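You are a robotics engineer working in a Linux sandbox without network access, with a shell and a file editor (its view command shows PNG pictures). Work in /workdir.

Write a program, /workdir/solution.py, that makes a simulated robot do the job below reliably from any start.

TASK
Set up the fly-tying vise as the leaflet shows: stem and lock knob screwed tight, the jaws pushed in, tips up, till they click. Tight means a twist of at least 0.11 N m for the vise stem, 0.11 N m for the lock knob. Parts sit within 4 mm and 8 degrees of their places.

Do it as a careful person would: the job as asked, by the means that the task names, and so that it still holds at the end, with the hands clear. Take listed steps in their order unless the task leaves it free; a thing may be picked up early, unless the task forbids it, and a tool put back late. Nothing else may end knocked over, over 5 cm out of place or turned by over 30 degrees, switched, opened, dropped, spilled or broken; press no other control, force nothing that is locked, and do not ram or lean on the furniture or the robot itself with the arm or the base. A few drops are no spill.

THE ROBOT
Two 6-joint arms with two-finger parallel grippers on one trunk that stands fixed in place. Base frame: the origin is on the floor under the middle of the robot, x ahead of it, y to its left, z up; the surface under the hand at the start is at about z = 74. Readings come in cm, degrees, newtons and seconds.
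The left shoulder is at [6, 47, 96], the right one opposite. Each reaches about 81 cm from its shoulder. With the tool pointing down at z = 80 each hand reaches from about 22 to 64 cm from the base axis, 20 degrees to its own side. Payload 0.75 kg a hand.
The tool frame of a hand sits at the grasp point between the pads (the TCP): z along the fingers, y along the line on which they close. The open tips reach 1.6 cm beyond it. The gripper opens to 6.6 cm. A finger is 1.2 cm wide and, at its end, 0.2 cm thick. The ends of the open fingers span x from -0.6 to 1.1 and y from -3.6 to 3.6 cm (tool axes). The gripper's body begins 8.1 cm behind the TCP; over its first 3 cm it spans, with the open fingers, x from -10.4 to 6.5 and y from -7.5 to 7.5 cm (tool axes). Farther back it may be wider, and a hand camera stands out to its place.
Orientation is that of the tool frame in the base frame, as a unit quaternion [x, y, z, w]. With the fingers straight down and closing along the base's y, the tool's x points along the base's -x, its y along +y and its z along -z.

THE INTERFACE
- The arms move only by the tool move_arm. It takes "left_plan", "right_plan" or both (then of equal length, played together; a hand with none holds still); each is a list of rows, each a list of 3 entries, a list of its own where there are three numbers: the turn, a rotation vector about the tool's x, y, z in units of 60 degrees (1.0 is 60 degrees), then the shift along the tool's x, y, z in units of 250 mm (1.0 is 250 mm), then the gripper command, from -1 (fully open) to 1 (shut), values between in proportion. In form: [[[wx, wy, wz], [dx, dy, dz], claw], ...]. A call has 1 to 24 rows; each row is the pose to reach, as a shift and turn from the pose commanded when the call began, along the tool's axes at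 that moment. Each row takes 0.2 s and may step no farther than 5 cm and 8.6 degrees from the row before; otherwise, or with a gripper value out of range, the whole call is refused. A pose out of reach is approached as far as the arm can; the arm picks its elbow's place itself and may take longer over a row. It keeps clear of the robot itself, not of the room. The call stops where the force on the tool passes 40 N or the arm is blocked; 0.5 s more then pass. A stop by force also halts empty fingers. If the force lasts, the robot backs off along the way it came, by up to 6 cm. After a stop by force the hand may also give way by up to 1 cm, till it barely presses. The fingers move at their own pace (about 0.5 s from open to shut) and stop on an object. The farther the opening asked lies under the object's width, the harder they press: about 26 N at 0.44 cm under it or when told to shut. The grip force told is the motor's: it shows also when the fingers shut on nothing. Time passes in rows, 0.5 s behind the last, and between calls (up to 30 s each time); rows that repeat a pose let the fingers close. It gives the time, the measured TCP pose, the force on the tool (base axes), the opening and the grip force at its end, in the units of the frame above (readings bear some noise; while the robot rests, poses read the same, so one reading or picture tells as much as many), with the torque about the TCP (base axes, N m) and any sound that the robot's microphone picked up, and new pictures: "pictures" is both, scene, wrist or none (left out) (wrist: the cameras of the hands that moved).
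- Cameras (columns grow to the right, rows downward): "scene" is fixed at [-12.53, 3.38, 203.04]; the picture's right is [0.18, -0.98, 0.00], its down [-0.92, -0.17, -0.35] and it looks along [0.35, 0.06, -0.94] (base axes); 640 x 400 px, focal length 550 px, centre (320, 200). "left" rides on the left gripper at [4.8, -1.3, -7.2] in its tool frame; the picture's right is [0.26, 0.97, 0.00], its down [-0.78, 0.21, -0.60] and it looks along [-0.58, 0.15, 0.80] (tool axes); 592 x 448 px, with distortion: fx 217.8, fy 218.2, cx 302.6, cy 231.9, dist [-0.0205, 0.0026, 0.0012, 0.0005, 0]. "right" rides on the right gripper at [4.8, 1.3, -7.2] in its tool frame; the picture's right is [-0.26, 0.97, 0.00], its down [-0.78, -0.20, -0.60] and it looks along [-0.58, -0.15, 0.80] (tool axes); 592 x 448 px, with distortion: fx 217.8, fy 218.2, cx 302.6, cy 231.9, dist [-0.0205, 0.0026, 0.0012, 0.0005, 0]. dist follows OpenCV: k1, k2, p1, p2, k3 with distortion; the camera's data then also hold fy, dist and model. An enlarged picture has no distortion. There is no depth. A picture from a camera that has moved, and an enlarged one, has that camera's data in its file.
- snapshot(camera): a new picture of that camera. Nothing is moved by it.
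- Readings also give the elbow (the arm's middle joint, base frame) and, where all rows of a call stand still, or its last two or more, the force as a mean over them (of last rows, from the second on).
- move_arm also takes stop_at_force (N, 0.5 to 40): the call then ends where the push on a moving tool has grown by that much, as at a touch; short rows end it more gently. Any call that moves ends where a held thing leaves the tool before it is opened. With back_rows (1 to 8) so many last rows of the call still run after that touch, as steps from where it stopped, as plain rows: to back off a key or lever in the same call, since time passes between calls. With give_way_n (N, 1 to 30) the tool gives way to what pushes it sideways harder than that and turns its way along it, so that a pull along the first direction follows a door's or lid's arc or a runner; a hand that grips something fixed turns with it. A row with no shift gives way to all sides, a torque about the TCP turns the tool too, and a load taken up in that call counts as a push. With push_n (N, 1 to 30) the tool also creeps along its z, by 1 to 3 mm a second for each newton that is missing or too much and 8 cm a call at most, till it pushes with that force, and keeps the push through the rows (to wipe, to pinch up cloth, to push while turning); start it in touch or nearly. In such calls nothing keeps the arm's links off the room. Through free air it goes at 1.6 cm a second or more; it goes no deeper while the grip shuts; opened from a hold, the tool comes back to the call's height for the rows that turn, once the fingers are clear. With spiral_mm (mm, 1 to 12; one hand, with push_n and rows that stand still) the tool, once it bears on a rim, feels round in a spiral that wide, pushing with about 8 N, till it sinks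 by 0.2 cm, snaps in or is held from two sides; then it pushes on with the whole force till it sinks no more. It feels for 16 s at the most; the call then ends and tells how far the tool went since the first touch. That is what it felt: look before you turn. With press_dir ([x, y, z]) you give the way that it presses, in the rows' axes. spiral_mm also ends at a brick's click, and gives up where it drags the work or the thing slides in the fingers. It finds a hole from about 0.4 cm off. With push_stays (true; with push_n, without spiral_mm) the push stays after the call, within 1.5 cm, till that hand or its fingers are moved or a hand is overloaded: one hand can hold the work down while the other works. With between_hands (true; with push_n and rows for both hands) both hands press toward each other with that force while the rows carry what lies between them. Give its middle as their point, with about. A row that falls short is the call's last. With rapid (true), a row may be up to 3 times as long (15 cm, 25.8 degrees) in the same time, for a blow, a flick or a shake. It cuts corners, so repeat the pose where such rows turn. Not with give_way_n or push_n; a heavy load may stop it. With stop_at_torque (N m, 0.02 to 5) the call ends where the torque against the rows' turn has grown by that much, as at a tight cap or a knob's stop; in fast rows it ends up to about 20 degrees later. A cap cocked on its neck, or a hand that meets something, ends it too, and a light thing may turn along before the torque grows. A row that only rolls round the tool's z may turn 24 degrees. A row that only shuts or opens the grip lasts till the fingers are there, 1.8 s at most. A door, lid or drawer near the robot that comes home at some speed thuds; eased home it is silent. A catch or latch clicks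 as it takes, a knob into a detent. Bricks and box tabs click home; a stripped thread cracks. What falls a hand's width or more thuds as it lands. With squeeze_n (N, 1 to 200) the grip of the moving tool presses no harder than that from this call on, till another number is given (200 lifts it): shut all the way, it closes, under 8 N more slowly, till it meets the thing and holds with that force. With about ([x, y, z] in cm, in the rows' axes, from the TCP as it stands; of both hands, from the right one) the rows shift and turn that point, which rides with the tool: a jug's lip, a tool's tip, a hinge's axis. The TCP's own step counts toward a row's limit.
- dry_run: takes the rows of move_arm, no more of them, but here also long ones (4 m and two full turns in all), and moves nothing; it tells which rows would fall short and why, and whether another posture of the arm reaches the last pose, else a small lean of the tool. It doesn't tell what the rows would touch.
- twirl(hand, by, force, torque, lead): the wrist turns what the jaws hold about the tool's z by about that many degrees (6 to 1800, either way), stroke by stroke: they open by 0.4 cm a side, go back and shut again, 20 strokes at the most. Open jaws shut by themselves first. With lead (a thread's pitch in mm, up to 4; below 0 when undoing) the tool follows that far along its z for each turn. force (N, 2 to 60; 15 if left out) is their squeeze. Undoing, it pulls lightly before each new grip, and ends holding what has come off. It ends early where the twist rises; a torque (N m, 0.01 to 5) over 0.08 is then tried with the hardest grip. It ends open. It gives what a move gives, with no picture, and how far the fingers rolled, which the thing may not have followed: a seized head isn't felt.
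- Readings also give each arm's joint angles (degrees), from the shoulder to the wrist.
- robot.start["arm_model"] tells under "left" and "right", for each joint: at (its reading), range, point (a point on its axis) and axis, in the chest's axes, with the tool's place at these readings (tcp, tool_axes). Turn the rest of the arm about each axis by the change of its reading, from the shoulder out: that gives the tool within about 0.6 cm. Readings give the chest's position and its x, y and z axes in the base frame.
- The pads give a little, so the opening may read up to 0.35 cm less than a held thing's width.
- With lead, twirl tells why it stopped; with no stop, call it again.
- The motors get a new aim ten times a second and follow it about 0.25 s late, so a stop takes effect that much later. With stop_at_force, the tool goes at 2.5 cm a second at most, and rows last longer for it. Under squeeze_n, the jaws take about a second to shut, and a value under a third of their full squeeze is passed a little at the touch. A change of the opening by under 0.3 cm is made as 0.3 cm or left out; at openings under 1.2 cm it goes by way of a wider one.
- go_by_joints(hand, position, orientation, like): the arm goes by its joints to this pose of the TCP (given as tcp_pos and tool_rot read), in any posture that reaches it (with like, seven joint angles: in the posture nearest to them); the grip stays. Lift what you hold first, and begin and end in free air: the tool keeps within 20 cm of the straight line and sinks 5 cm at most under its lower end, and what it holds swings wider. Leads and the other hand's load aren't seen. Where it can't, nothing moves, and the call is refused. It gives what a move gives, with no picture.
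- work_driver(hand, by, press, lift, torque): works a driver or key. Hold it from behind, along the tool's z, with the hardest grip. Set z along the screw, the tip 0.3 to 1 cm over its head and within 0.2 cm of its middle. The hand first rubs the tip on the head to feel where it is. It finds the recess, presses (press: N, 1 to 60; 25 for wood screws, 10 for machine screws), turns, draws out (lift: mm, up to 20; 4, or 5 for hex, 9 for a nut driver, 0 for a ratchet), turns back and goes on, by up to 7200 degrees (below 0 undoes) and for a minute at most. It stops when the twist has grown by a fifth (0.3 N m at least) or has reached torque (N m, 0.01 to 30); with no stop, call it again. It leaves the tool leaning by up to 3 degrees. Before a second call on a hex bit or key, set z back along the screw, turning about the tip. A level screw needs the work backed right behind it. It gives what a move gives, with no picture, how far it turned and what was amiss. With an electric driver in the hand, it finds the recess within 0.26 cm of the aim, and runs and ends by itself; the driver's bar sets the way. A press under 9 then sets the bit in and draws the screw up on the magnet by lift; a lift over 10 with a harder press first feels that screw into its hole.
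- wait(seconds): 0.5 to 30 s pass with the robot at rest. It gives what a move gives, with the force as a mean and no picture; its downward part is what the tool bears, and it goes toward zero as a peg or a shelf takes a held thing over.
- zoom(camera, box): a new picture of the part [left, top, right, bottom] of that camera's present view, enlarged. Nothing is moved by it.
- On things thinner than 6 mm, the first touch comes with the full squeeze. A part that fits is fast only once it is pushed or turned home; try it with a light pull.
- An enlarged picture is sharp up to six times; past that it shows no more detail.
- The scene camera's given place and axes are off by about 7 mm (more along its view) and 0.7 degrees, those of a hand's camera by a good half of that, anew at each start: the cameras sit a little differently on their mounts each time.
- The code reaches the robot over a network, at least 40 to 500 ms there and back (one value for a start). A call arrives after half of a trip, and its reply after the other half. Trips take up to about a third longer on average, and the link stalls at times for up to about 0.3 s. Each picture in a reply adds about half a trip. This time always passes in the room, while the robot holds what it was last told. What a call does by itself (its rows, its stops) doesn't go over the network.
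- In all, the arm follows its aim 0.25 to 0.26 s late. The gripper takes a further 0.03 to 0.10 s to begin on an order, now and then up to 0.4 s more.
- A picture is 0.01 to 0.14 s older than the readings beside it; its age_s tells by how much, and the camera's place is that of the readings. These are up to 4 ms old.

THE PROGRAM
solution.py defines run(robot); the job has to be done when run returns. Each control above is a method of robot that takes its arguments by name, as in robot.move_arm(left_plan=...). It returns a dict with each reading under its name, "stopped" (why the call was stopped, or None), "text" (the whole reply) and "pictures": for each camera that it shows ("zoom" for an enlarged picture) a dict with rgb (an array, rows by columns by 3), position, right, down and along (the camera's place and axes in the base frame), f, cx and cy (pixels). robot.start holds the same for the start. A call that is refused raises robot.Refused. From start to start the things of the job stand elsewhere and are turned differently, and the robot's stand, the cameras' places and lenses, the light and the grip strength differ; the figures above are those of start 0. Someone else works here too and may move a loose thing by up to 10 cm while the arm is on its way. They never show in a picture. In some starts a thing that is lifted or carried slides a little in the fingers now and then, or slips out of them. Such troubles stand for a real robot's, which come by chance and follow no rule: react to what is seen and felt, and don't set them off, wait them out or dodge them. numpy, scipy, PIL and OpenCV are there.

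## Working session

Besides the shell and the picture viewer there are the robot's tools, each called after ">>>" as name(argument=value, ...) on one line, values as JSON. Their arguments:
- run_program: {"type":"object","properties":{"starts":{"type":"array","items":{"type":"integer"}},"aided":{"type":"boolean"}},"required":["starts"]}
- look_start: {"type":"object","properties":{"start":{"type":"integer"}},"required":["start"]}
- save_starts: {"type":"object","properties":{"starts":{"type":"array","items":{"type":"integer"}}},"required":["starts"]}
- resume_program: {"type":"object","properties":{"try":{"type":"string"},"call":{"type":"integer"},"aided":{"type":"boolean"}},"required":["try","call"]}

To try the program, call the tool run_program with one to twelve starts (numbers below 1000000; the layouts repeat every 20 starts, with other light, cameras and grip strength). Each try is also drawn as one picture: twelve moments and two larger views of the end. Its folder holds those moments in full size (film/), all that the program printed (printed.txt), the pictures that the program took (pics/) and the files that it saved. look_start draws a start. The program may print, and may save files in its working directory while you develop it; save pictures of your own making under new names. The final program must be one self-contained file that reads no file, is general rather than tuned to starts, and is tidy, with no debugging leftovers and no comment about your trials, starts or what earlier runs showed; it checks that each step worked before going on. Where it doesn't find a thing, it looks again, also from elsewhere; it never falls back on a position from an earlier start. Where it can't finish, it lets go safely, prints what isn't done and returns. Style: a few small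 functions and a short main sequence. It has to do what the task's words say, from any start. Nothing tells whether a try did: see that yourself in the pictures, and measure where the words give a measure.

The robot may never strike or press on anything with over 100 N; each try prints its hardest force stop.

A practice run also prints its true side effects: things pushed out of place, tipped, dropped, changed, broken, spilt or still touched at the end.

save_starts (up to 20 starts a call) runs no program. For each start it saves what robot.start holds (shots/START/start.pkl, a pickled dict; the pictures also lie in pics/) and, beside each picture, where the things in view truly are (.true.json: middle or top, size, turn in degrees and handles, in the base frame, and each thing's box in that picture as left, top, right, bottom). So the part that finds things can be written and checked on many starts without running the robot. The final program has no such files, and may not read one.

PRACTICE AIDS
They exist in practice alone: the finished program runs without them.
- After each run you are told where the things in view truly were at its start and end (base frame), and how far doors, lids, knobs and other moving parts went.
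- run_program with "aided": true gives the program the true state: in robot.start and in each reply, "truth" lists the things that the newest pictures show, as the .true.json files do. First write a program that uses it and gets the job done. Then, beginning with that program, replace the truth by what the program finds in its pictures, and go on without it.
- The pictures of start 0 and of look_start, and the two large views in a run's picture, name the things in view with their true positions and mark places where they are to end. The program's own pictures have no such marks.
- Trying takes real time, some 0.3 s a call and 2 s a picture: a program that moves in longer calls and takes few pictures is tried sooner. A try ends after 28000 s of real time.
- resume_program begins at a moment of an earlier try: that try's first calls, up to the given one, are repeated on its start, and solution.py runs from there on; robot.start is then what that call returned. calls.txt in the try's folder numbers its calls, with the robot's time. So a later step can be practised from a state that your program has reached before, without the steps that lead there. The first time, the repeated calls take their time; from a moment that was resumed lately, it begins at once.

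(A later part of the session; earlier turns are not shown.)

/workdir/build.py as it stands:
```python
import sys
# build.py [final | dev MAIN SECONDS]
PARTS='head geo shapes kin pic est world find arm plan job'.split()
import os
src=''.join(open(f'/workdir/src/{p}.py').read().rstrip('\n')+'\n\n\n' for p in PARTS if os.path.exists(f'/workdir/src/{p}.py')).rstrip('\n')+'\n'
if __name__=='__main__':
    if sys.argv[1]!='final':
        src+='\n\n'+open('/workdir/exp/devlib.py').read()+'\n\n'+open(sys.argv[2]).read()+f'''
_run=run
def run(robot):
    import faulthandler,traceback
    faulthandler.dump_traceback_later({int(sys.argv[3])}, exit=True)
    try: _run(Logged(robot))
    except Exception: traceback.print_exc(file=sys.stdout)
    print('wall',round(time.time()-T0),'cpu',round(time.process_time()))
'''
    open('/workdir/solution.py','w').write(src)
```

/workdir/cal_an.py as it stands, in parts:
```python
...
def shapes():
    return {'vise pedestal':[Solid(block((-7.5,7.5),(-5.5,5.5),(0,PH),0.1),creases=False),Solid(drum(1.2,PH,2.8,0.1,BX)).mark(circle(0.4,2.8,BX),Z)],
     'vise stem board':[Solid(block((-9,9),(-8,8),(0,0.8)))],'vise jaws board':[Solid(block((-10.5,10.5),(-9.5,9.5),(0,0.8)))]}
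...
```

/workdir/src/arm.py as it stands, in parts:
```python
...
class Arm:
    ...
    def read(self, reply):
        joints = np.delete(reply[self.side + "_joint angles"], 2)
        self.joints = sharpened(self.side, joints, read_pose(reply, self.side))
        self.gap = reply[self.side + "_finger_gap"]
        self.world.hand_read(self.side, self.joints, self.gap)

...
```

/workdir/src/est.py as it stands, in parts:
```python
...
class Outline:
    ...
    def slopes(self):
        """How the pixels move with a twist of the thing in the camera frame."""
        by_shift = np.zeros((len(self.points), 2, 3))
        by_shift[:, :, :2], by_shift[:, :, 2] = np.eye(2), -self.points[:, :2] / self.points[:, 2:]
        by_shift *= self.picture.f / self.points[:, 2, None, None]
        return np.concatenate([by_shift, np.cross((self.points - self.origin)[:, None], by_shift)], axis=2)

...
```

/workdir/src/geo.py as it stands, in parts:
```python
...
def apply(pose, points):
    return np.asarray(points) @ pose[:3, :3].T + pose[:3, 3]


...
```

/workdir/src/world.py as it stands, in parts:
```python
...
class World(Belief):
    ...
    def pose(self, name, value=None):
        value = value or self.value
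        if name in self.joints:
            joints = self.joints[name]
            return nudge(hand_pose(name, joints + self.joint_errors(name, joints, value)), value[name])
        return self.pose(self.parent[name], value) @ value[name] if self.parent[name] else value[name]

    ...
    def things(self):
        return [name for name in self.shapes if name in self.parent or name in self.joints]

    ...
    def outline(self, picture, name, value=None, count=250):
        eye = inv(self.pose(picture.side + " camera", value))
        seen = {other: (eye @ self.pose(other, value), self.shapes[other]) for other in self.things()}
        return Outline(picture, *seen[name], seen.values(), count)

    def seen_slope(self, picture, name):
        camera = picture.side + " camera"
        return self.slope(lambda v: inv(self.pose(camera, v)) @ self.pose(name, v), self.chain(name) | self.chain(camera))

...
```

```bash
cd /workdir; cat src/world.py src/find.py src/arm.py
```

```text
# ---------------------------------------------------------------- what the robot believes

def doubt(cm, degrees, cm_z=None, degrees_z=None):
    """Standard deviations for a twist."""
    return np.r_[cm, cm, cm if cm_z is None else cm_z,
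                 np.radians([degrees, degrees, degrees if degrees_z is None else degrees_z])]


class Belief:
    """A Kalman filter over named poses and parameter vectors."""

    def __init__(self):
        self.value, self.span, self.cov = {}, {}, np.zeros((0, 0))

    def reset(self, name, value, spread):
        """Gives an entry a new value with these standard deviations, unrelated to all other entries."""
        if name not in self.span:
            self.span[name] = slice(len(self.cov), len(self.cov) + len(spread))
            self.cov = np.pad(self.cov, (0, len(spread)))
        self.value[name] = value
        self.cov[self.span[name]] = self.cov[:, self.span[name]] = 0
        self.loosen(name, spread)

    def loosen(self, name, spread, pivot=None):
        """Adds doubt to an entry; a pose may have turned about a pivot in its parent's frame."""
        root = np.diag(spread)
        if pivot is not None:
            root[:3, 3:] = np.cross(root[3:, 3:], self.value[name][:3, 3] - pivot).T
        self.cov[self.span[name], self.span[name]] += root @ root.T

    def moved(self, step):
        return {name: nudge(v, step[self.span[name]]) if v.ndim == 2 else v + step[self.span[name]]
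                for name, v in self.value.items()}

    def slope(self, pose_of, names):
        """How the twist of a pose worked out from the named entries changes with all entries."""
        now, slope = pose_of(self.value), np.zeros((6, len(self.cov)))
        for name in names:
            v, span = self.value[name], self.span[name]
            for k, step in enumerate(np.eye(span.stop - span.start) * 1e-4):
                changed = {**self.value, name: nudge(v, step) if v.ndim == 2 else v + step}
                slope[:, span.start + k] = offset(now, pose_of(changed)) / 1e-4
        return slope

    def root(self):
        powers, ways = np.linalg.eigh(self.cov)
        return ways * np.sqrt(np.maximum(powers, 0))

    def fork(self):
        twin = copy.copy(self)
        twin.__dict__ = {key: copy.copy(item) for key, item in self.__dict__.items()}
        return twin


class World(Belief):
    """The poses of all things and the errors of both arms, kept up to date from pictures."""

    def __init__(self):
        super().__init__()
        self.parent, self.joints, self.shapes = {"table": None}, {}, dict(SHAPES)
        self.reset("table", shift(z=TABLE_HEIGHT), doubt(0, 0, 0.2))

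    def add_hand(self, side, mount):
        self.reset(side, np.zeros(6), np.zeros(6))
        self.reset(side + " errors", np.zeros(12), [1.5, 2.0, 2.0, 3.5, 2.5, 3.0, 0, 0.5, 0.7, 2.0, 2.0, 0])
        self.reset(side + " camera", mount, doubt(0.3, 0.45))
        self.parent[side + " camera"] = side

    def hand_read(self, side, joints, gap):
        """Takes a new reading; what the error model misses is allowed to change with the distance moved."""
        keep = np.exp(-np.abs(joints - self.joints.get(side, np.inf)).max() / 25)
        self.value[side] = self.value[side] * keep
        self.cov[self.span[side]] *= keep
        self.cov[:, self.span[side]] *= keep
        self.loosen(side, doubt(0.13, 0.3) * np.sqrt(1 - keep ** 2))
        self.joints[side], self.shapes[side] = joints, fingers(round(gap, 2)) + HAND_BODY[:3]

    def joint_errors(self, side, joints, value=None):
        errors = (value or self.value)[side + " errors"]
        return errors[:6] + errors[6:] * leverage(side, joints)

    def pose(self, name, value=None):
        value = value or self.value
        if name in self.joints:
            joints = self.joints[name]
            return nudge(hand_pose(name, joints + self.joint_errors(name, joints, value)), value[name])
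        return self.pose(self.parent[name], value) @ value[name] if self.parent[name] else value[name]

    def chain(self, name):
        """The entries that a pose depends on."""
        if name in self.joints:
            return {name, name + " errors"}
        return {name} | (self.chain(self.parent[name]) if self.parent[name] else set())

    def put(self, name, pose, spread, parent="table", pivot=None):
        """Says where a thing is (base frame), how well that is known, and what it moves with from now on."""
        self.reset(name, inv(self.pose(parent)) @ pose, np.zeros(6))
        self.loosen(name, spread, pivot)
        self.parent[name] = parent

    def things(self):
        return [name for name in self.shapes if name in self.parent or name in self.joints]

    def riders(self, name):
        """The things that move with this one."""
        return [other for other in self.things() if other != name and name in self.chain(other)]

    def obstacles(self, ignored):
        return [(self.pose(name), self.shapes[name]) for name in self.things() if name not in ignored]

    def height_at(self, spot):
        """The height of what a thing would rest on at this spot."""
        tops = [top for name, top in (("stem board", BOARD), ("jaws board", BOARD), ("pedestal", PLATE))
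                if name in self.parent
                and SHAPES[name][0].gap(apply(inv(self.pose(name)), spot) * [1, 1, 0] + 0.4 * Z) < 0]
        return self.pose("table")[2, 3] + max(tops, default=0)

    def outline(self, picture, name, value=None, count=250):
        eye = inv(self.pose(picture.side + " camera", value))
        seen = {other: (eye @ self.pose(other, value), self.shapes[other]) for other in self.things()}
        return Outline(picture, *seen[name], seen.values(), count)

    def seen_slope(self, picture, name):
        camera = picture.side + " camera"
        return self.slope(lambda v: inv(self.pose(camera, v)) @ self.pose(name, v), self.chain(name) | self.chain(camera))

    def tie(self, picture, name):
        """A thing put where a picture shows it shares that camera's errors along the table."""
        slopes = np.vstack(self.outline(picture, name).slopes() @ self.seen_slope(picture, name))
        own, shared = self.span[name].start + np.array([0, 1, 5]), np.eye(len(self.cov))
        shared[own] = 2 * shared[own] - np.linalg.lstsq(slopes[:, own], slopes, rcond=None)[0]
        self.cov = shared @ self.cov @ shared.T

    def fit(self, picture, name, worst=0.45):
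        """Fits a thing to a picture just taken, and learns from it if it fits. Gives the misfit, None if out of view."""
        outline, root = self.outline(picture, name), self.root()
        if len(outline.points) < 15:
            return None
        slope = self.seen_slope(picture, name) @ root
        steps = search(outline.thinned(120), slope, np.random.default_rng(0))
        for reach in (7, 4, 3):
            outline = self.outline(picture, name, self.moved(root @ steps))
            if len(outline.points) < 15:
                return None
            step, information = refine(outline, slope, steps, reach)
            steps = steps + step
        misfit = outline.misfit(outline.pixels + outline.slopes() @ slope @ step, 1.5) + 0.004 * steps @ steps
        if misfit < worst:
            self.value, self.cov = self.moved(root @ steps), root @ inv(information) @ root.T
        return misfit


# ---------------------------------------------------------------- finding things

UPRIGHT, UPSIDE_DOWN, LYING = np.eye(4), turn(X, 180), turn(Y, 90)
ON_SIDE = [turn(X, 90), turn(X, -90)]
# For each thing: the ways it may rest, how far it may lean there, and after how many degrees it looks the same.
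RESTS = {"pedestal": ([UPRIGHT], 0, 360), "leaflet": ([UPRIGHT], 0, 360),
         "stem board": ([UPRIGHT], 0, 180), "jaws board": ([UPRIGHT], 0, 180),
         "head": ([UPRIGHT, UPSIDE_DOWN, ON_SIDE[1]], 2, 360), "jaws": ([shift(z=1), UPRIGHT, *ON_SIDE], 2, 360),
         "dish": ([UPRIGHT, UPSIDE_DOWN], 3, 360), "cradle": ([turn(Y, 3), *ON_SIDE], 4, 360),
         "sleeve": ([UPRIGHT, LYING], 6, 360), "knob": ([UPRIGHT, UPSIDE_DOWN, LYING], 14, 360),
         "stem": ([shift(z=0.2), turn(Y, 92)], 1.5, 360)}
ROUND = ("sleeve", "knob", "stem")


def blobs(world, picture, name):
    """Patches of a thing's paint that known things don't explain, as rays (base frame), the best sized first."""
    solid, eye = SHAPES[name][name == "stem"], world.pose(picture.side + " camera")
    mask = np.uint8(picture.paints == PAINTS.index(solid.paint.replace("steel", "white")))
    for other in world.things():
        for piece in world.shapes[other]:
            seen = apply(inv(eye) @ world.pose(other), piece.points)
            if (piece.paint == solid.paint or piece.paint != "brown" and other != "pedestal") and seen[:, 2].min() > 1:
                rim = cv2.convexHull(picture.pixels(seen).astype(np.int32))
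                cv2.polylines(cv2.fillConvexPoly(mask, rim, 0), [rim], True, 0, 5)
    found = []
    _, _, sizes, middles = cv2.connectedComponentsWithStats(cv2.morphologyEx(mask, cv2.MORPH_OPEN, np.ones((3, 3))))
    for area, middle in zip(sizes[1:, 4], middles[1:]):
        ray = eye[:3, :3] @ picture.ray(middle)
        depth = (world.pose("table")[2, 3] + solid.centre[2] % 5 - eye[2, 3]) / ray[2]
        share = area * (depth / picture.f) ** 2 / (solid.hull.area / 4)
        x, y, _ = eye[:3, 3] + depth * ray
        if depth > 0 and 18 < x < 90 and -45 < y < 65 and 0.12 < share < 4:
            found.append((abs(np.log(share)), ray))
    return [ray for _, ray in sorted(found, key=lambda blob: blob[0])[:4]]


def guesses(world, picture, name, ray):
    """Rough poses for a thing seen along a ray, each with its misfit."""
    eye, solids, (rests, _, period) = world.pose(picture.side + " camera"), SHAPES[name], RESTS[name]
    key, corners = solids[name == "stem"], np.vstack([solid.points for solid in solids])
    spot = eye[:3, 3] + ray * (world.pose("table")[2, 3] + 1.5 - eye[2, 3]) / ray[2]
    reach = np.linspace(-0.5, 0.5, 11) * key.radius
    shifts = np.array(list(itertools.product(reach, reach, [0])))
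    blockers = [(inv(eye) @ world.pose(picture.side), world.shapes[picture.side][:4])]
    for rest in rests:
        rest = shift(z=world.height_at(spot) - (corners @ rest[2, :3]).min()) @ rest
        middle = apply(rest, key.centre)
        at = eye[:3, 3] + ray * (middle[2] - eye[2, 3]) / ray[2]
        for yaw in range(0, 1 if name in ROUND and abs(rest[2, 2]) > 0.9 else period, 15):
            pose = frame(at) @ turn(Z, yaw) @ frame(-middle) @ rest
            outline = Outline(picture, inv(eye) @ pose, solids, blockers, 70).thinned(70)
            if outline.shown > 0.3:
                cm = 0.05 * key.radius + 0.1 * norm(apply(eye, outline.points) - at, axis=1)
                moved = picture.pixels(outline.points + (shifts @ eye[:3, :3])[:, None])
                misfits = outline.misfit(moved, cm * picture.f / outline.points[:, 2])
                yield misfits.min(), frame(shifts[misfits.argmin()]) @ pose, apply(inv(world.pose("table")), at)


def discover(world, picture, name):
    """Looks for a thing all over a picture. Tells whether it was found."""
    rough = [guess for ray in blobs(world, picture, name) for guess in guesses(world, picture, name, ray)]
    lean, best = RESTS[name][1], (0.4, None)
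    for _, pose, pivot in sorted(rough, key=lambda guess: guess[0])[:5]:
        trial = world.fork()
        trial.put(name, pose, doubt(0.25 + 0.1 * SHAPES[name][0].radius, lean, 0.3 * (lean > 0), 7), pivot=pivot)
        trial.tie(picture, name)
        misfit = trial.fit(picture, name)
        if misfit is not None and trial.outline(picture, name).shown > (0.35 if name == "leaflet" else 0.65):
            best = min(best, (misfit, trial), key=lambda fit: fit[0])
    if best[1]:
        world.__dict__ = best[1].__dict__
    return best[0] if best[1] else None
# ---------------------------------------------------------------- moving and looking

PLAY, SAG = np.array([0.3, 0.72, 0.48, 0.22, 0.15, 0.22]), np.array([0, 1.3, 0.9, 0, 0, 0])
PARKED, OPEN = np.array([10.0, -25, 110, 0, 85, 10]), 6.6


def read_pose(reply, side):
    return frame(reply[side + "_tcp_pos"], Rotation.from_quat(reply[side + "_tool_rot"]).as_matrix())


def camera_pose(data):
    return frame(data["position"], Rotation.from_matrix(np.c_[data["right"], data["down"], data["along"]]).as_matrix())


def pointing(azimuth, tilt):
    """The tool turned down and then tilted towards an azimuth, with its camera on the lower side."""
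    return turn(Z, azimuth) @ turn(Y, 180 - tilt)


def densified(path, step):
    pieces = [np.linspace(a, b, int(np.abs(b - a).max() / step) + 2)[1:] for a, b in zip(path, path[1:])]
    return np.vstack([path[0], *pieces])


def strides(poses):
    """The distances and angles from each pose to the next."""
    turns = Rotation.from_matrix(poses[:, :3, :3])
    return norm(np.diff(poses[:, :3, 3], axis=0), axis=1), np.degrees((turns[:-1].inv() * turns[1:]).magnitude())


class Arm:
    """One arm. Poses given to it are true ones: its errors, sag and friction are made up for."""

    def __init__(self, robot, world, side):
        self.robot, self.world, self.side, self.lens = robot, world, side, robot.start["pictures"][side]
        self.mount = inv(read_pose(robot.start, side)) @ camera_pose(self.lens)
        self.lag, self.claw, self.wood = np.zeros(6), -1.0, None
        world.add_hand(side, self.mount)
        self.read(robot.start)
        self.aim = self.command_for(self.joints, self.lag)

    @property
    def pose(self):
        return self.world.pose(self.side)

    def read(self, reply):
        joints = np.delete(reply[self.side + "_joint angles"], 2)
        self.joints = sharpened(self.side, joints, read_pose(reply, self.side))
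        self.gap = reply[self.side + "_finger_gap"]
        self.world.hand_read(self.side, self.joints, self.gap)

    def command_for(self, joints, lag):
        return joints + lag - SAG * leverage(self.side, joints)

    def joints_for(self, poses):
        true = joint_angles(self.side, poses)
        return true - self.world.joint_errors(self.side, true)

    def rows(self, commands):
        steps = inv(hand_pose(self.side, self.aim)) @ hand_pose(self.side, commands)
        turns = Rotation.from_matrix(steps[:, :3, :3]).as_rotvec(degrees=True)
        return [[(t / 60).tolist(), (s / 25).tolist(), self.claw] for t, s in zip(turns, steps[:, :3, 3])]

    def play(self, commands, **options):
        reply = self.robot.move_arm(**{self.side + "_plan": self.rows(commands)}, pictures="none", **options)
        self.aim = commands[-1]
        self.read(reply)
        return reply

    def rest(self):
        """Takes it that the hand hangs free, so that what it is off its command is friction and sag alone."""
        self.lag = np.clip(self.aim - self.command_for(self.joints, 0), -PLAY, PLAY)
        self.aim = self.command_for(self.joints, self.lag)

    def commands(self, path, speed):
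        """Joint commands, one a row, that lead each joint by its friction along the path."""
        path, lags = densified(path, 0.2), [self.lag]
        for move in np.diff(path, axis=0):
            lags.append(np.clip(lags[-1] + 8 * move, -PLAY, PLAY))
        commands, self.lag = np.vstack([self.aim, self.command_for(path, np.array(lags))]), lags[-1]
        commands = densified(commands, 0.3)
        cm, degrees = strides(hand_pose(self.side, commands))
        effort = np.cumsum(np.maximum(cm / (speed / 5), degrees / min(7.5, speed)))
        return commands[1:][np.searchsorted(effort, np.linspace(0, effort[-1], int(effort[-1]) + 2)[1:])]

    def follow(self, path, speed=21, touching=False):
        commands = self.commands(path, speed)
        for part in np.array_split(commands, len(commands) // 24 + 1):
            reply = self.play(part)
            if reply["stopped"]:
                break
        if reply["stopped"] or not touching:
            self.rest()
        return reply

    def straight(self, start, goal):
        """The postures along a straight line near the present pose."""
        twist = offset(start, goal)
        shares = np.linspace(0, 1, int(norm(twist * np.repeat([1, 20], 3))) + 2)
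        return self.joints_for(np.array([nudge(start, s * twist - self.world.value[self.side]) for s in shares]))

    def slide(self, goal, speed=8, start=None):
        """Moves straight to a pose. With a start, the hand is in touch and its command goes on from there."""
        path = self.straight(self.pose if start is None else start, goal)
        if np.abs(np.diff(path, axis=0)).max() > 40:
            raise Trouble("the wrist is at the end of its travel")
        return self.follow(path, speed, touching=start is not None)

    def set_gap(self, gap, **options):
        self.claw = float(np.clip(1 - 2 * gap / OPEN, -1, 1))
        return self.play(self.aim[None], **options)

    def clearance(self, path, most=3.0):
        """How near the hand, its load and the forearm come to anything along a path of postures."""
        world, load = self.world, self.world.riders(self.side)
        points = np.vstack([hand_cloud(round(self.gap, 1))]
                           + [apply(inv(self.pose) @ world.pose(name), cloud(SHAPES[name])) for name in load])
        return self.room(hand_pose(self.side, path + world.joint_errors(self.side, path)), points, load, most)

    def room(self, poses, points, ignored=(), most=3.0):
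        obstacles = self.world.obstacles([self.side, *ignored])
        return clearance(np.vstack([apply(pose, points) for pose in poses]), obstacles, most)

    def travel(self, pose_or_joints):
        """Goes through free air by the joints, lifting and drawing in the arm as far as is needed."""
        goal = pose_or_joints if pose_or_joints.ndim == 1 else self.joints_for(pose_or_joints)
        wanted, routes = min(2.5, self.clearance(np.array([self.joints, goal])) - 0.3), []
        for lift, fold in (0, 0), (6, 0), (12, 0), (14, 10), (22, 5), (30, 20), (42, 20), (55, 35):
            ups = np.clip([self.joints, goal] + np.array([0, -lift, fold, 0, 0, 0]), LOWEST - 3, HIGHEST + 3)
            path = np.array([self.joints, *ups, goal])
            routes.append((self.clearance(densified(path, 2.5)), path))
            if routes[-1][0] >= wanted:
                break
        room, path = max(routes, key=lambda route: route[0])
        if room < min(wanted, 0):
            raise Trouble("there is no free way for the " + self.side + " arm")
        for _ in range(3):
            self.follow(path)
            path = np.array([self.joints, goal])
            if np.abs(path[0] - goal).max() < 1.5:
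                break

    def face(self, target, distance, tilts=(0, 15, 30, 45), azimuths=range(-90, 91, 15), rolls=(0,)):
        """Points the camera at a spot from a handy direction. Tells whether there was one."""
        ways = list(itertools.product(tilts, azimuths, rolls))
        poses = np.array([frame(target) @ pointing(a, t) @ turn(Z, r) @ shift(1, 0, 7 - distance) for t, a, r in ways])
        joints = self.joints_for(poses)
        cost = strain(joints) + np.abs(joints - self.joints).max(1) / 300 + [tilts.index(t) / 4 for t, _, _ in ways]
        for k in np.argsort(cost)[:min(25, np.isfinite(cost).sum())]:
            if self.clearance(joints[k][None]) > 2.5:
                self.travel(joints[k])
                return True
        return False

    def picture(self, points):
        """A picture enlarged to just take in the points."""
        lens, seen = self.lens, apply(inv(self.world.pose(self.side + " camera")), points)
        size = np.array(lens["rgb"].shape[1::-1])
        pixels = np.clip([lens["cx"], lens["cy"]] + lens["f"] * seen[:, :2] / np.maximum(seen[:, 2:], 1), 0, size)
        half = size / 2 * np.clip((np.ptp(pixels, axis=0) / size).max(), 0.18, 1)
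        middle = np.clip((pixels.min(0) + pixels.max(0)) / 2, half, size - half)
        box = np.r_[middle - half, middle + half].round().astype(int).tolist()
        data = self.robot.zoom(camera=self.side, box=box)["pictures"]["zoom"]
        self.joints = sharpened(self.side, self.joints, camera_pose(data) @ inv(self.mount))
        self.world.hand_read(self.side, self.joints, self.gap)
        self.wood = wood_colour(data["rgb"]) if self.wood is None else self.wood
        return Picture(self.side, data, self.wood)
```

```bash
cd /workdir; cat dev1.py t_find.py exp/survey.py exp/devlib.py fake.py
```

```text
import build,json,glob,pickle,time,sys,os
exec(build.src)
from PIL import Image
np.set_printoptions(precision=2, suppress=True, linewidth=190)
NAMES={'vise pedestal':'pedestal','vise stem board':'stem board','vise jaws board':'jaws board','leaflet':'leaflet','clippings dish':'dish','spacer sleeve':'sleeve','bobbin cradle':'cradle','rotary head':'head','vise stem':'stem','lock knob':'knob','vise jaws':'jaws'}
def truth0(s):
    T={}
    for c in ('scene','left','right'):
        for t in json.load(open(f'/workdir/shots/{s%20}/pics/000_{c}.true.json'))['things']: T[NAMES.get(t['name'])]=t
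    return T
def init_pose(n,t):
    c=shift(*t['centre']); y=turn(Z,t['yaw'])
    if n=='pedestal': return c@y@turn(Z,180)@shift(-4,0,-1.4)
    if n=='dish': return c@y@turn(Z,180)@shift(-3.75,0,-1)
    if n=='sleeve': return c@y@turn(Y,t['tilt'])@shift(z=-3.25)
    if n=='cradle': return c@y@turn(Y,-t['tilt'])@turn(Z,180)@shift(-6,0,-2.4)
    if n=='head': return c@y@turn(Z,16)@shift(0.35,1.35,-1.1)
    if n=='stem': return c@y@shift(z=-8.8)
    if n=='knob': return c@y@turn(X,t['tilt'])@shift(z=-0.75)
    if n=='jaws': return c@y@turn(Z,9)@shift(-4.6,0,-0.6)
    if n=='leaflet': return c@y@turn(Z,90)@shift(-9.65,0,-13.3)
    return shift(*t['centre'][:2],74)@y
def middle(name,pose):
    p=np.vstack([s.points for s in SHAPES[name]]); return apply(pose,(p.min(0)+p.max(0))/2)
def draw(W,pic,k=2):
    im=cv2.resize(pic.rgb,None,fx=k,fy=k,interpolation=cv2.INTER_CUBIC)
    for n in W.things():
        if any(s.paint for s in W.shapes[n]):
            for u in W.view(pic,n,W.value,np.zeros((6,1)),4)[1]: cv2.circle(im,tuple(int(x) for x in np.round((u+0.5)*k-0.5)),1,(255,0,0),-1)
    return im
def labels(W,pic,step=3):
    """paint of the nearest solid for a grid of pixels"""
    u=np.stack(np.meshgrid(np.arange(0,592,step),np.arange(0,448,step)),-1); sh=u.shape[:2]; R=pic.rays(u.reshape(-1,2)); best=np.full(len(R),1e9); lab=np.full(len(R),'',object)
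    for n,(pose,solids) in W.scenery(pic.side).items():
        b=inv(pose); e=b[:3,3]; r=R@b[:3,:3].T
        for s in solids:
            sl=r@s.planes[:,:3].T+1e-12; m=-(s.planes[:,:3]@e+s.planes[:,3])/sl
            a=np.where(sl<0,m,0).max(1); z=np.where(sl>0,m,1e8).min(1); hit=(a<z)&(a<best)&(a>0); best[hit]=a[hit]; lab[hit]=f'{n if n not in HANDED else "hand"}:{s.paint}'
    return u,lab.reshape(sh)
exec(open('/workdir/dev1.py').read())
PAL=np.array([(0,0,0),(230,200,120),(255,60,0),(0,0,255),(0,150,0),(0,0,0),(255,255,255),(140,70,20)],np.uint8)
for run in sys.argv[2:]:
    s=int(run.split('start')[1]); T=truth0(s); M,data=pickle.load(open(run+'/survey.pkl','rb')); W=World(); wood={}; t0=time.time(); print('==',run); ims=[]
    for k,(h,q,gap,d) in enumerate(data):
        first=h not in wood
        if first: W.add_hand(h,M[h]); W.joints.clear(); wood[h]=wood_colour(d['rgb'])
        W.hand_read(h,q,gap); pic=Picture(h,d,wood[h]); res={}
        if first: res[h]=W.fit(pic,h)
        for n in RESTS:
            if n in W.parent: res[n]=W.fit(pic,n)
        for n in RESTS:
            if n not in W.parent: res['NEW '+n]=discover(W,pic,n)
        if sys.argv[1]=='v':
            print(k,h,' '.join('%s %.2f,'%(n,r) for n,r in res.items() if r is not None))
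            Image.fromarray(draw(W,pic)).save(f'v/f_{s}_{k:02d}.png'); Image.fromarray(PAL[pic.paints]).save(f'v/p_{s}_{k:02d}.png')
    print(' | '.join('%s %s'%(n,'MISSING' if n not in W.parent else '%.1f/%.0f'%(norm(middle(n,W.pose(n))-middle(n,init_pose(n,T[n]))),0 if n in ROUND else wrap(heading(W.pose(n)[:,0])-heading(init_pose(n,T[n])[:,0]),RESTS[n][2]))) for n in T),'| %.0fs'%(time.time()-t0))
def run(robot):
    world=World(); arms={s:Arm(robot,world,s) for s in HANDED}; data=[]
    def shot(a,pts):
        p=a.picture(pts); data.append((a.side,a.joints.copy(),a.gap,dict(rgb=p.rgb,f=p.f,cx=p.centre[0]+.5,cy=p.centre[1]+.5)))
    arms['right'].travel(PARKED)
    for side,spots in (('left',[(35,14),(50,14),(50,39),(35,39)]),('right',[(35,-20),(48,-20),(48,1),(35,1)])):
        a=arms[side]
        for k,(x,y) in enumerate(spots):
            ok=a.face(np.array([x,y,74.]),33)
            log(side,x,y,ok,a.joints,a.pose[:3,3],a.lag)
            if k==0: shot(a,apply(a.pose,block((-1.5,1.5),(-5,5),(-1.5,1.6))))
            shot(a,block((x-10,x+10),(y-16,y+16),(74,75)))
            if (x,y)==(50,14): shot(a,block((56,85),(-18,40),(74,100)))
        a.travel(PARKED)
    pickle.dump(({s:a.mount for s,a in arms.items()},data),open('survey.pkl','wb'))
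import pickle, time, sys, os
np.set_printoptions(precision=2, suppress=True, linewidth=200)
T0=time.time(); CALLS=[0]; LAST={}
def log(*a): 
    with open('log.txt','a') as f: print('[%d %.0fs]'%(CALLS[0],LAST.get('time_s',0)),*a,file=f)
class Logged:
    def __init__(self,robot): self._r=robot; self.start=robot.start; self.Refused=robot.Refused; LAST.update(robot.start)
    def __getattr__(self,name):
        def call(**k):
            CALLS[0]+=1
            r=getattr(self._r,name)(**k); LAST.update(r)
            if name not in('zoom',):
                known=('time_s','left_','right_','chest')
                extra=[l for l in r['text'].split('\n') if not l.startswith(known) and 'joints allow' not in l and not l.startswith('truth')]
                if r.get('stopped') or extra: log('   !',name,r.get('stopped'),extra)
            return r
        return call
# a kinematic stand-in for the robot, to catch plain errors before a real run
import pickle,sys,importlib.util,numpy as np,os
from scipy.spatial.transform import Rotation
spec=importlib.util.spec_from_file_location('sol','/workdir/solution.py'); S=importlib.util.module_from_spec(spec); sys.modules['sol']=S; spec.loader.exec_module(S)
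class Fake:
    class Refused(Exception): pass
    def __init__(s,n):
        s.start=pickle.load(open(f'/workdir/shots/{n}/start.pkl','rb')); s.t=0
        s.H={h:S.read_pose(s.start,h) for h in S.HANDED}; s.gap={h:6.6 for h in S.HANDED}
        s.M={h:np.linalg.inv(s.H[h])@S.camera_pose(s.start['pictures'][h]) for h in S.HANDED}
    def reply(s):
        r=dict(stopped=None,text='',time_s=s.t)
        for h,H in s.H.items():
            r.update({h+'_tcp_pos':H[:3,3],h+'_tool_rot':Rotation.from_matrix(H[:3,:3]).as_quat(),h+'_joint angles':np.insert(S.joint_angles(h,H),2,0),h+'_finger_gap':s.gap[h],h+'_contact_force':np.zeros(3)})
        return r
    def move_arm(s,**k):
        for h in s.H:
            rows=k.get(h+'_plan')
            if not rows: continue
            assert len(rows)<=24; prev=np.eye(4)
            for w,d,c in rows:
                T=S.frame(np.array(d)*25,Rotation.from_rotvec(np.array(w)*60,degrees=True).as_matrix()); o=S.offset(prev,T); prev=T
                assert np.linalg.norm(o[:3])<5 and np.degrees(np.linalg.norm(o[3:]))<8.6,o
            s.H[h]=s.H[h]@T; s.gap[h]=3.3*(1-c); s.t+=.2*len(rows)+.7
        return s.reply()
    def zoom(s,camera,box):
        C=s.H[camera]@s.M[camera]; k=592/(box[2]-box[0])
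        return dict(pictures=dict(zoom=dict(rgb=np.zeros((448,592,3),np.uint8),f=217*k,cx=(302-box[0])*k,cy=(232-box[1])*k,position=C[:3,3],right=C[:3,0],down=C[:3,1],along=C[:3,2])))
if __name__=='__main__':
    os.makedirs('/tmp/fake',exist_ok=True); os.chdir('/tmp/fake'); open('log.txt','w'); S.run(Fake(int(sys.argv[1]))); print(open('log.txt').read())
```

View /workdir/start0/pics/000_scene.png

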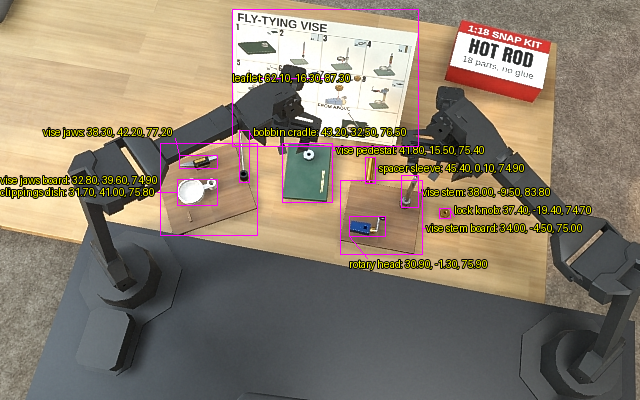

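```bash
cd /workdir; export OMP_NUM_THREADS=1 OPENBLAS_NUM_THREADS=1; sed -i 's/for u in W.view(pic,n,W.value,np.zeros((6,1)),4)\[1\]:/for u in W.outline(pic,n).pixels:/' dev1.py; timeout 500 python3 t_find.py v runs/007_start2 runs/007_start0
```

```text
== runs/007_start2
0 left left -0.22,
1 left 
2 left NEW pedestal 0.17, NEW jaws 0.28,
3 left pedestal 0.25, jaws 0.28, NEW leaflet -0.16, NEW sleeve -0.30,
4 left leaflet -0.16, jaws 0.23,
5 left jaws 0.10, NEW jaws board -0.13, NEW dish -0.06,
6 right right -0.30, pedestal 0.25, leaflet -0.15, jaws board 0.26, jaws 0.47, dish 0.30, sleeve 0.07,
7 right pedestal 0.20, sleeve 0.18,
8 right pedestal 0.35, leaflet -0.11, sleeve 0.20,
9 right pedestal 0.24, leaflet -0.26, jaws board 0.31, sleeve 0.11,
10 right pedestal 0.36, leaflet -0.34, jaws board 0.29, sleeve 0.10, NEW head 0.18, NEW knob -0.14,
pedestal 1.4/179 | dish 0.9/-1 | sleeve 1.5/0 | cradle MISSING | head 1.5/1 | stem MISSING | knob 1.5/0 | jaws 1.1/-0 | stem board MISSING | jaws board 1.0/-0 | leaflet 1.5/-0 | 18s
== runs/007_start0
0 left left -0.17,
1 left 
2 left NEW pedestal -0.08,
3 left pedestal -0.12,Traceback (most recent call last):
  File "/workdir/t_find.py", line 13, in <module>
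    if n not in W.parent: res['NEW '+n]=discover(W,pic,n)
                                        ~~~~~~~~^^^^^^^^^
  File "<string>", line 695, in discover
  File "<string>", line 606, in tie
    return _nx.concatenate(arrs, 0, dtype=dtype, casting=casting)
           ~~~~~~~~~~~~~~~^^^^^^^^^^^^^^^^^^^^^^^^^^^^^^^^^^^^^^^
ValueError: need at least one array to concatenate
```

```bash
cd /workdir; python3 sheet.py v/a.png 3 0.5 v/f_2_00.png v/f_2_01.png v/f_2_02.png v/p_2_00.png v/p_2_01.png v/p_2_02.png v/f_2_06.png v/f_2_07.png v/f_2_08.png; cat sheet.py
```

```text
import sys,glob
from PIL import Image, ImageDraw
def sheet(fs,out,cols=3,scale=1.0):
    ims=[Image.open(f).convert('RGB') for f in fs]
    w=int(max(i.width for i in ims)*scale); h=int(max(i.height for i in ims)*scale)
    rows=(len(ims)+cols-1)//cols
    S=Image.new('RGB',(w*min(cols,len(ims)),h*rows))
    for k,(i,f) in enumerate(zip(ims,fs)):
        i=i.resize((int(i.width*scale),int(i.height*scale)),Image.LANCZOS)
        ImageDraw.Draw(i).text((3,3),f.split('/')[-1],fill=(255,0,255))
        S.paste(i,((k%cols)*w,(k//cols)*h))
    S.save(out)
if __name__=='__main__':
    sheet(sys.argv[4:],sys.argv[1],int(sys.argv[2]),float(sys.argv[3]))
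```

View /workdir/v/a.png

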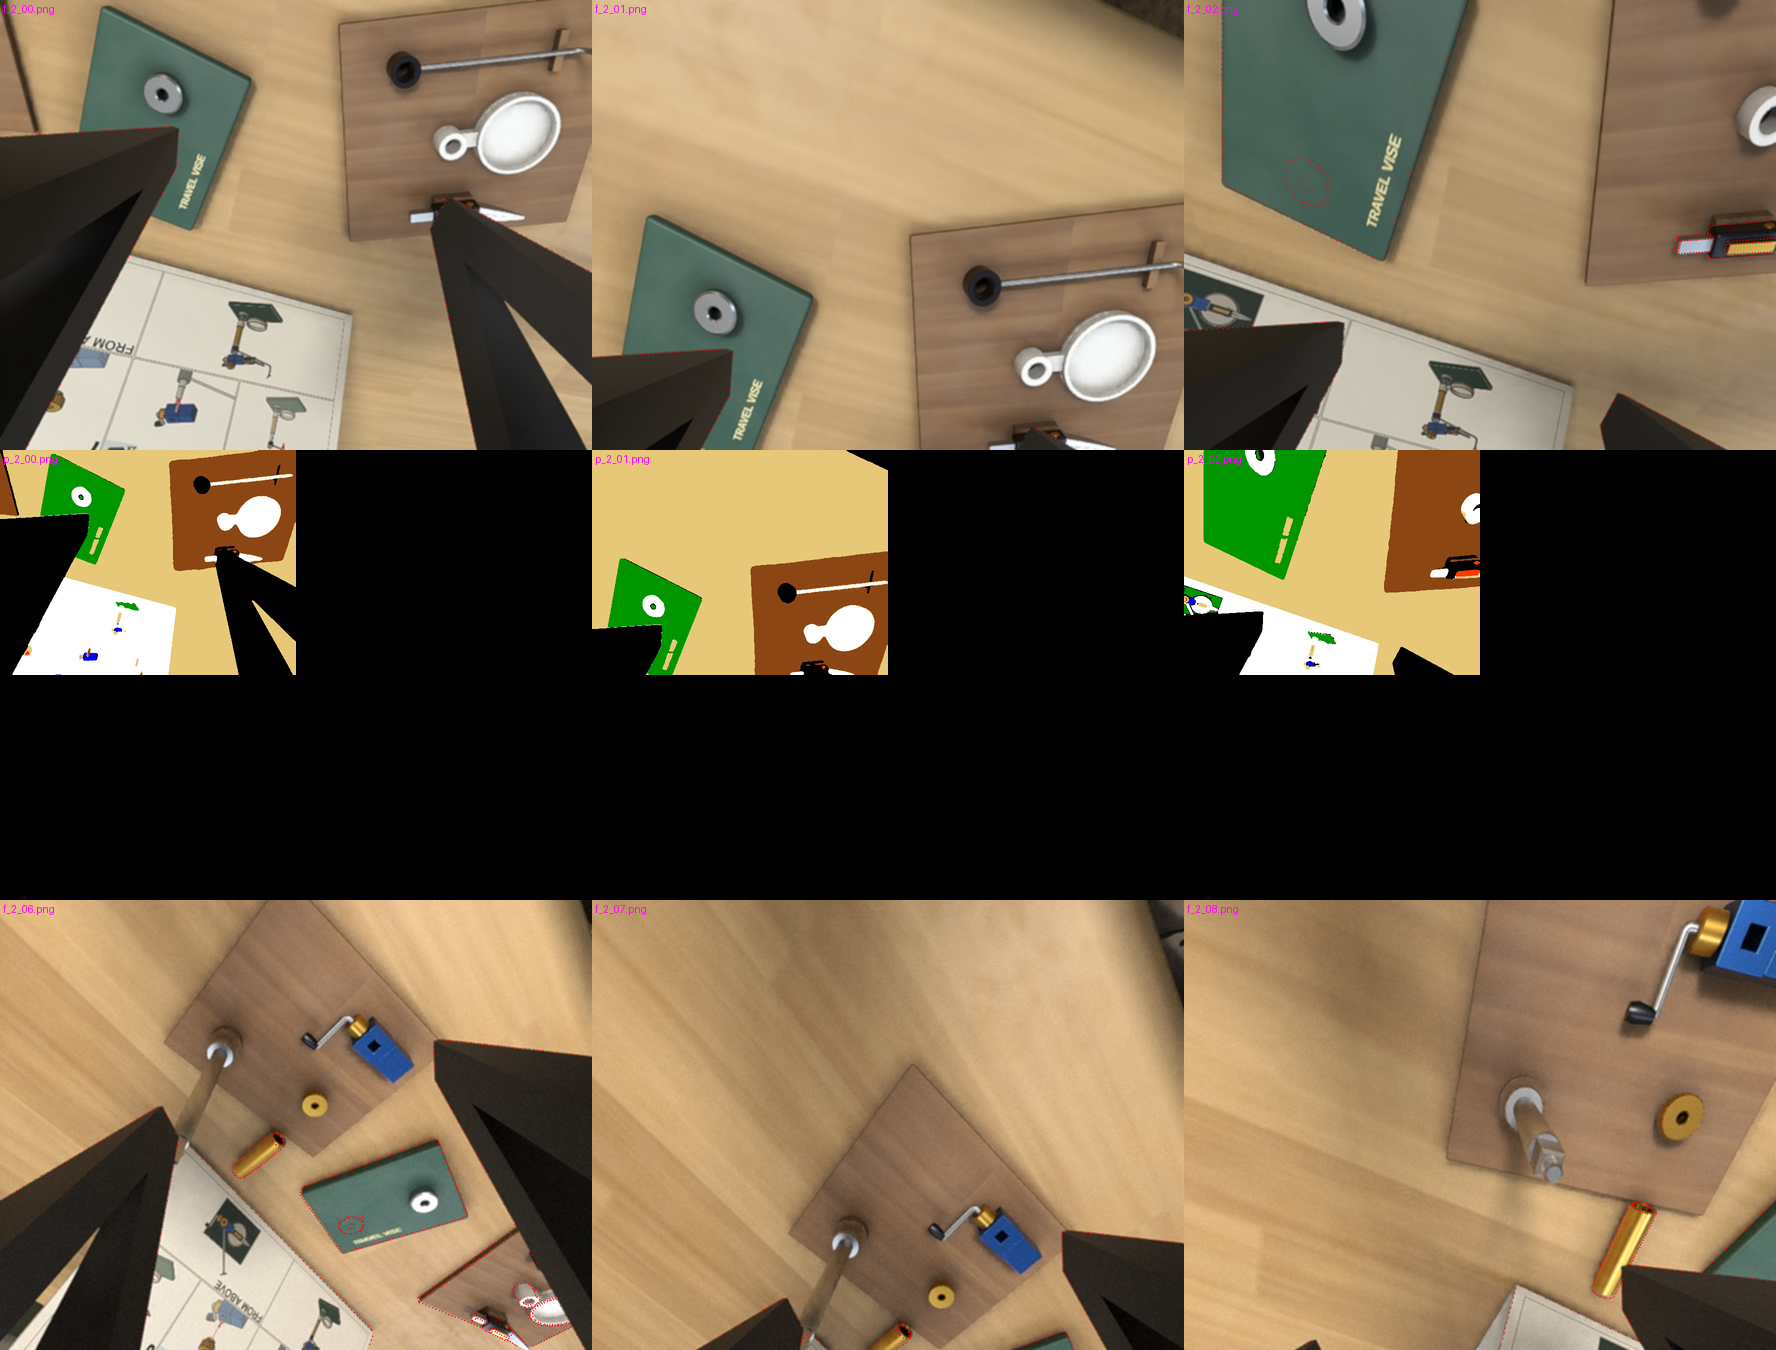

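```bash
cd /workdir; export OMP_NUM_THREADS=1 OPENBLAS_NUM_THREADS=1; python3 - <<'E'
import re
p='src/find.py'; s=open(p).read()
s=s.replace('''    for other in world.things():
        for piece in world.shapes[other]:
            seen = apply(inv(eye) @ world.pose(other), piece.points)
            if (piece.paint == solid.paint or piece.paint != "brown" and other != "pedestal") and seen[:, 2].min() > 1:
''','''    for other in world.things():
        for piece in world.shapes[other]:
            seen = apply(inv(eye) @ world.pose(other), piece.points)
            if piece.paint not in {None, "brown", "green"} - {solid.paint} and seen[:, 2].min() > 1:
''')
open(p,'w').write(s)
p='src/world.py'; s=open(p).read()
s=s.replace('''np.vstack(self.outline(picture, name).slopes() @ self.seen_slope(picture, name))''','''(self.outline(picture, name).slopes() @ self.seen_slope(picture, name)).reshape(-1, len(self.cov))''')
open(p,'w').write(s)
E
timeout 500 python3 t_find.py v runs/007_start2 runs/007_start0
```

```text
== runs/007_start2
0 left left -0.22, NEW pedestal 0.05, NEW jaws board -0.03, NEW dish 0.04, NEW cradle 0.21,
1 left pedestal 0.16, jaws board -0.00, dish 0.00, cradle 0.20,
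2 left pedestal -0.13, jaws board 0.00, NEW jaws 0.21,
3 left pedestal -0.28, jaws board -0.01, jaws 0.27, dish 0.20, NEW leaflet -0.21, NEW sleeve -0.29,
4 left leaflet -0.17, jaws board -0.11, jaws 0.28,
5 left jaws board -0.08, jaws 0.18, dish 0.08, cradle 0.36,
6 right right -0.30, pedestal 0.03, leaflet -0.24, jaws board 0.14, jaws 0.43, dish 0.30, sleeve -0.03, NEW stem board 0.07, NEW head 0.15, NEW knob -0.15, NEW stem 0.34,
7 right pedestal 0.10, stem board -0.06, head 0.11, sleeve 0.06, knob -0.16, stem 0.31,
8 right pedestal 0.30, leaflet -0.11, stem board 0.14, head 0.42, sleeve 0.04, knob 0.11, stem 0.32,
9 right pedestal 0.11, leaflet -0.30, stem board -0.03, jaws board 0.33, sleeve 0.04, knob -0.06,
10 right pedestal 0.14, leaflet -0.35, stem board 0.05, jaws board 0.30, head 0.16, cradle 0.37, sleeve -0.01, knob -0.01,
pedestal 1.0/-0 | dish 1.1/0 | sleeve 1.0/0 | cradle 0.7/0 | head 1.0/1 | stem 1.1/0 | knob 1.1/0 | jaws 1.0/1 | stem board 1.2/0 | jaws board 1.1/0 | leaflet 1.1/0 | 18s
== runs/007_start0
0 left left -0.17, NEW pedestal -0.14, NEW cradle 0.16,
1 left pedestal -0.14, cradle 0.16,
2 left pedestal -0.09, cradle 0.31, NEW sleeve -0.10,
3 left pedestal -0.13, cradle 0.13, sleeve -0.17, NEW knob 0.29,
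4 left cradle 0.36, NEW leaflet 0.36, NEW jaws 0.13,
5 left leaflet 1.26, jaws 0.13, cradle 0.07, NEW dish 0.02,
6 right right -0.26, pedestal 0.10, cradle 0.29, sleeve 0.38, knob 1.12, NEW stem board -0.06, NEW stem 0.34,
7 right stem board -0.13, stem 0.21,
8 right stem board 0.01, sleeve -0.21, stem 0.20,
9 right pedestal 0.27, stem board -0.21, sleeve -0.10, stem 0.30,
10 right pedestal -0.05, stem board 0.64, sleeve 0.82, stem 0.69, NEW head 0.15,
pedestal 0.4/-0 | dish 0.9/0 | sleeve 0.7/0 | cradle 0.6/-1 | head 1.0/-2 | stem 0.8/0 | knob 45.6/0 | jaws 0.5/14 | leaflet 13.6/-90 | stem board 0.7/-1 | jaws board MISSING | 23s
```

```bash
cd /workdir; python3 sheet.py v/a.png 3 0.5 v/f_0_00.png v/f_0_03.png v/f_0_04.png v/f_0_05.png v/f_0_06.png v/f_0_07.png v/f_0_08.png v/f_0_09.png v/f_0_10.png;  python3 sheet.py v/b.png 3 0.6 v/p_0_00.png v/p_0_03.png v/p_0_04.png v/p_0_05.png v/p_0_06.png v/p_0_07.png v/p_0_08.png v/p_0_09.png v/p_0_10.png
```

```text
(no output)
```

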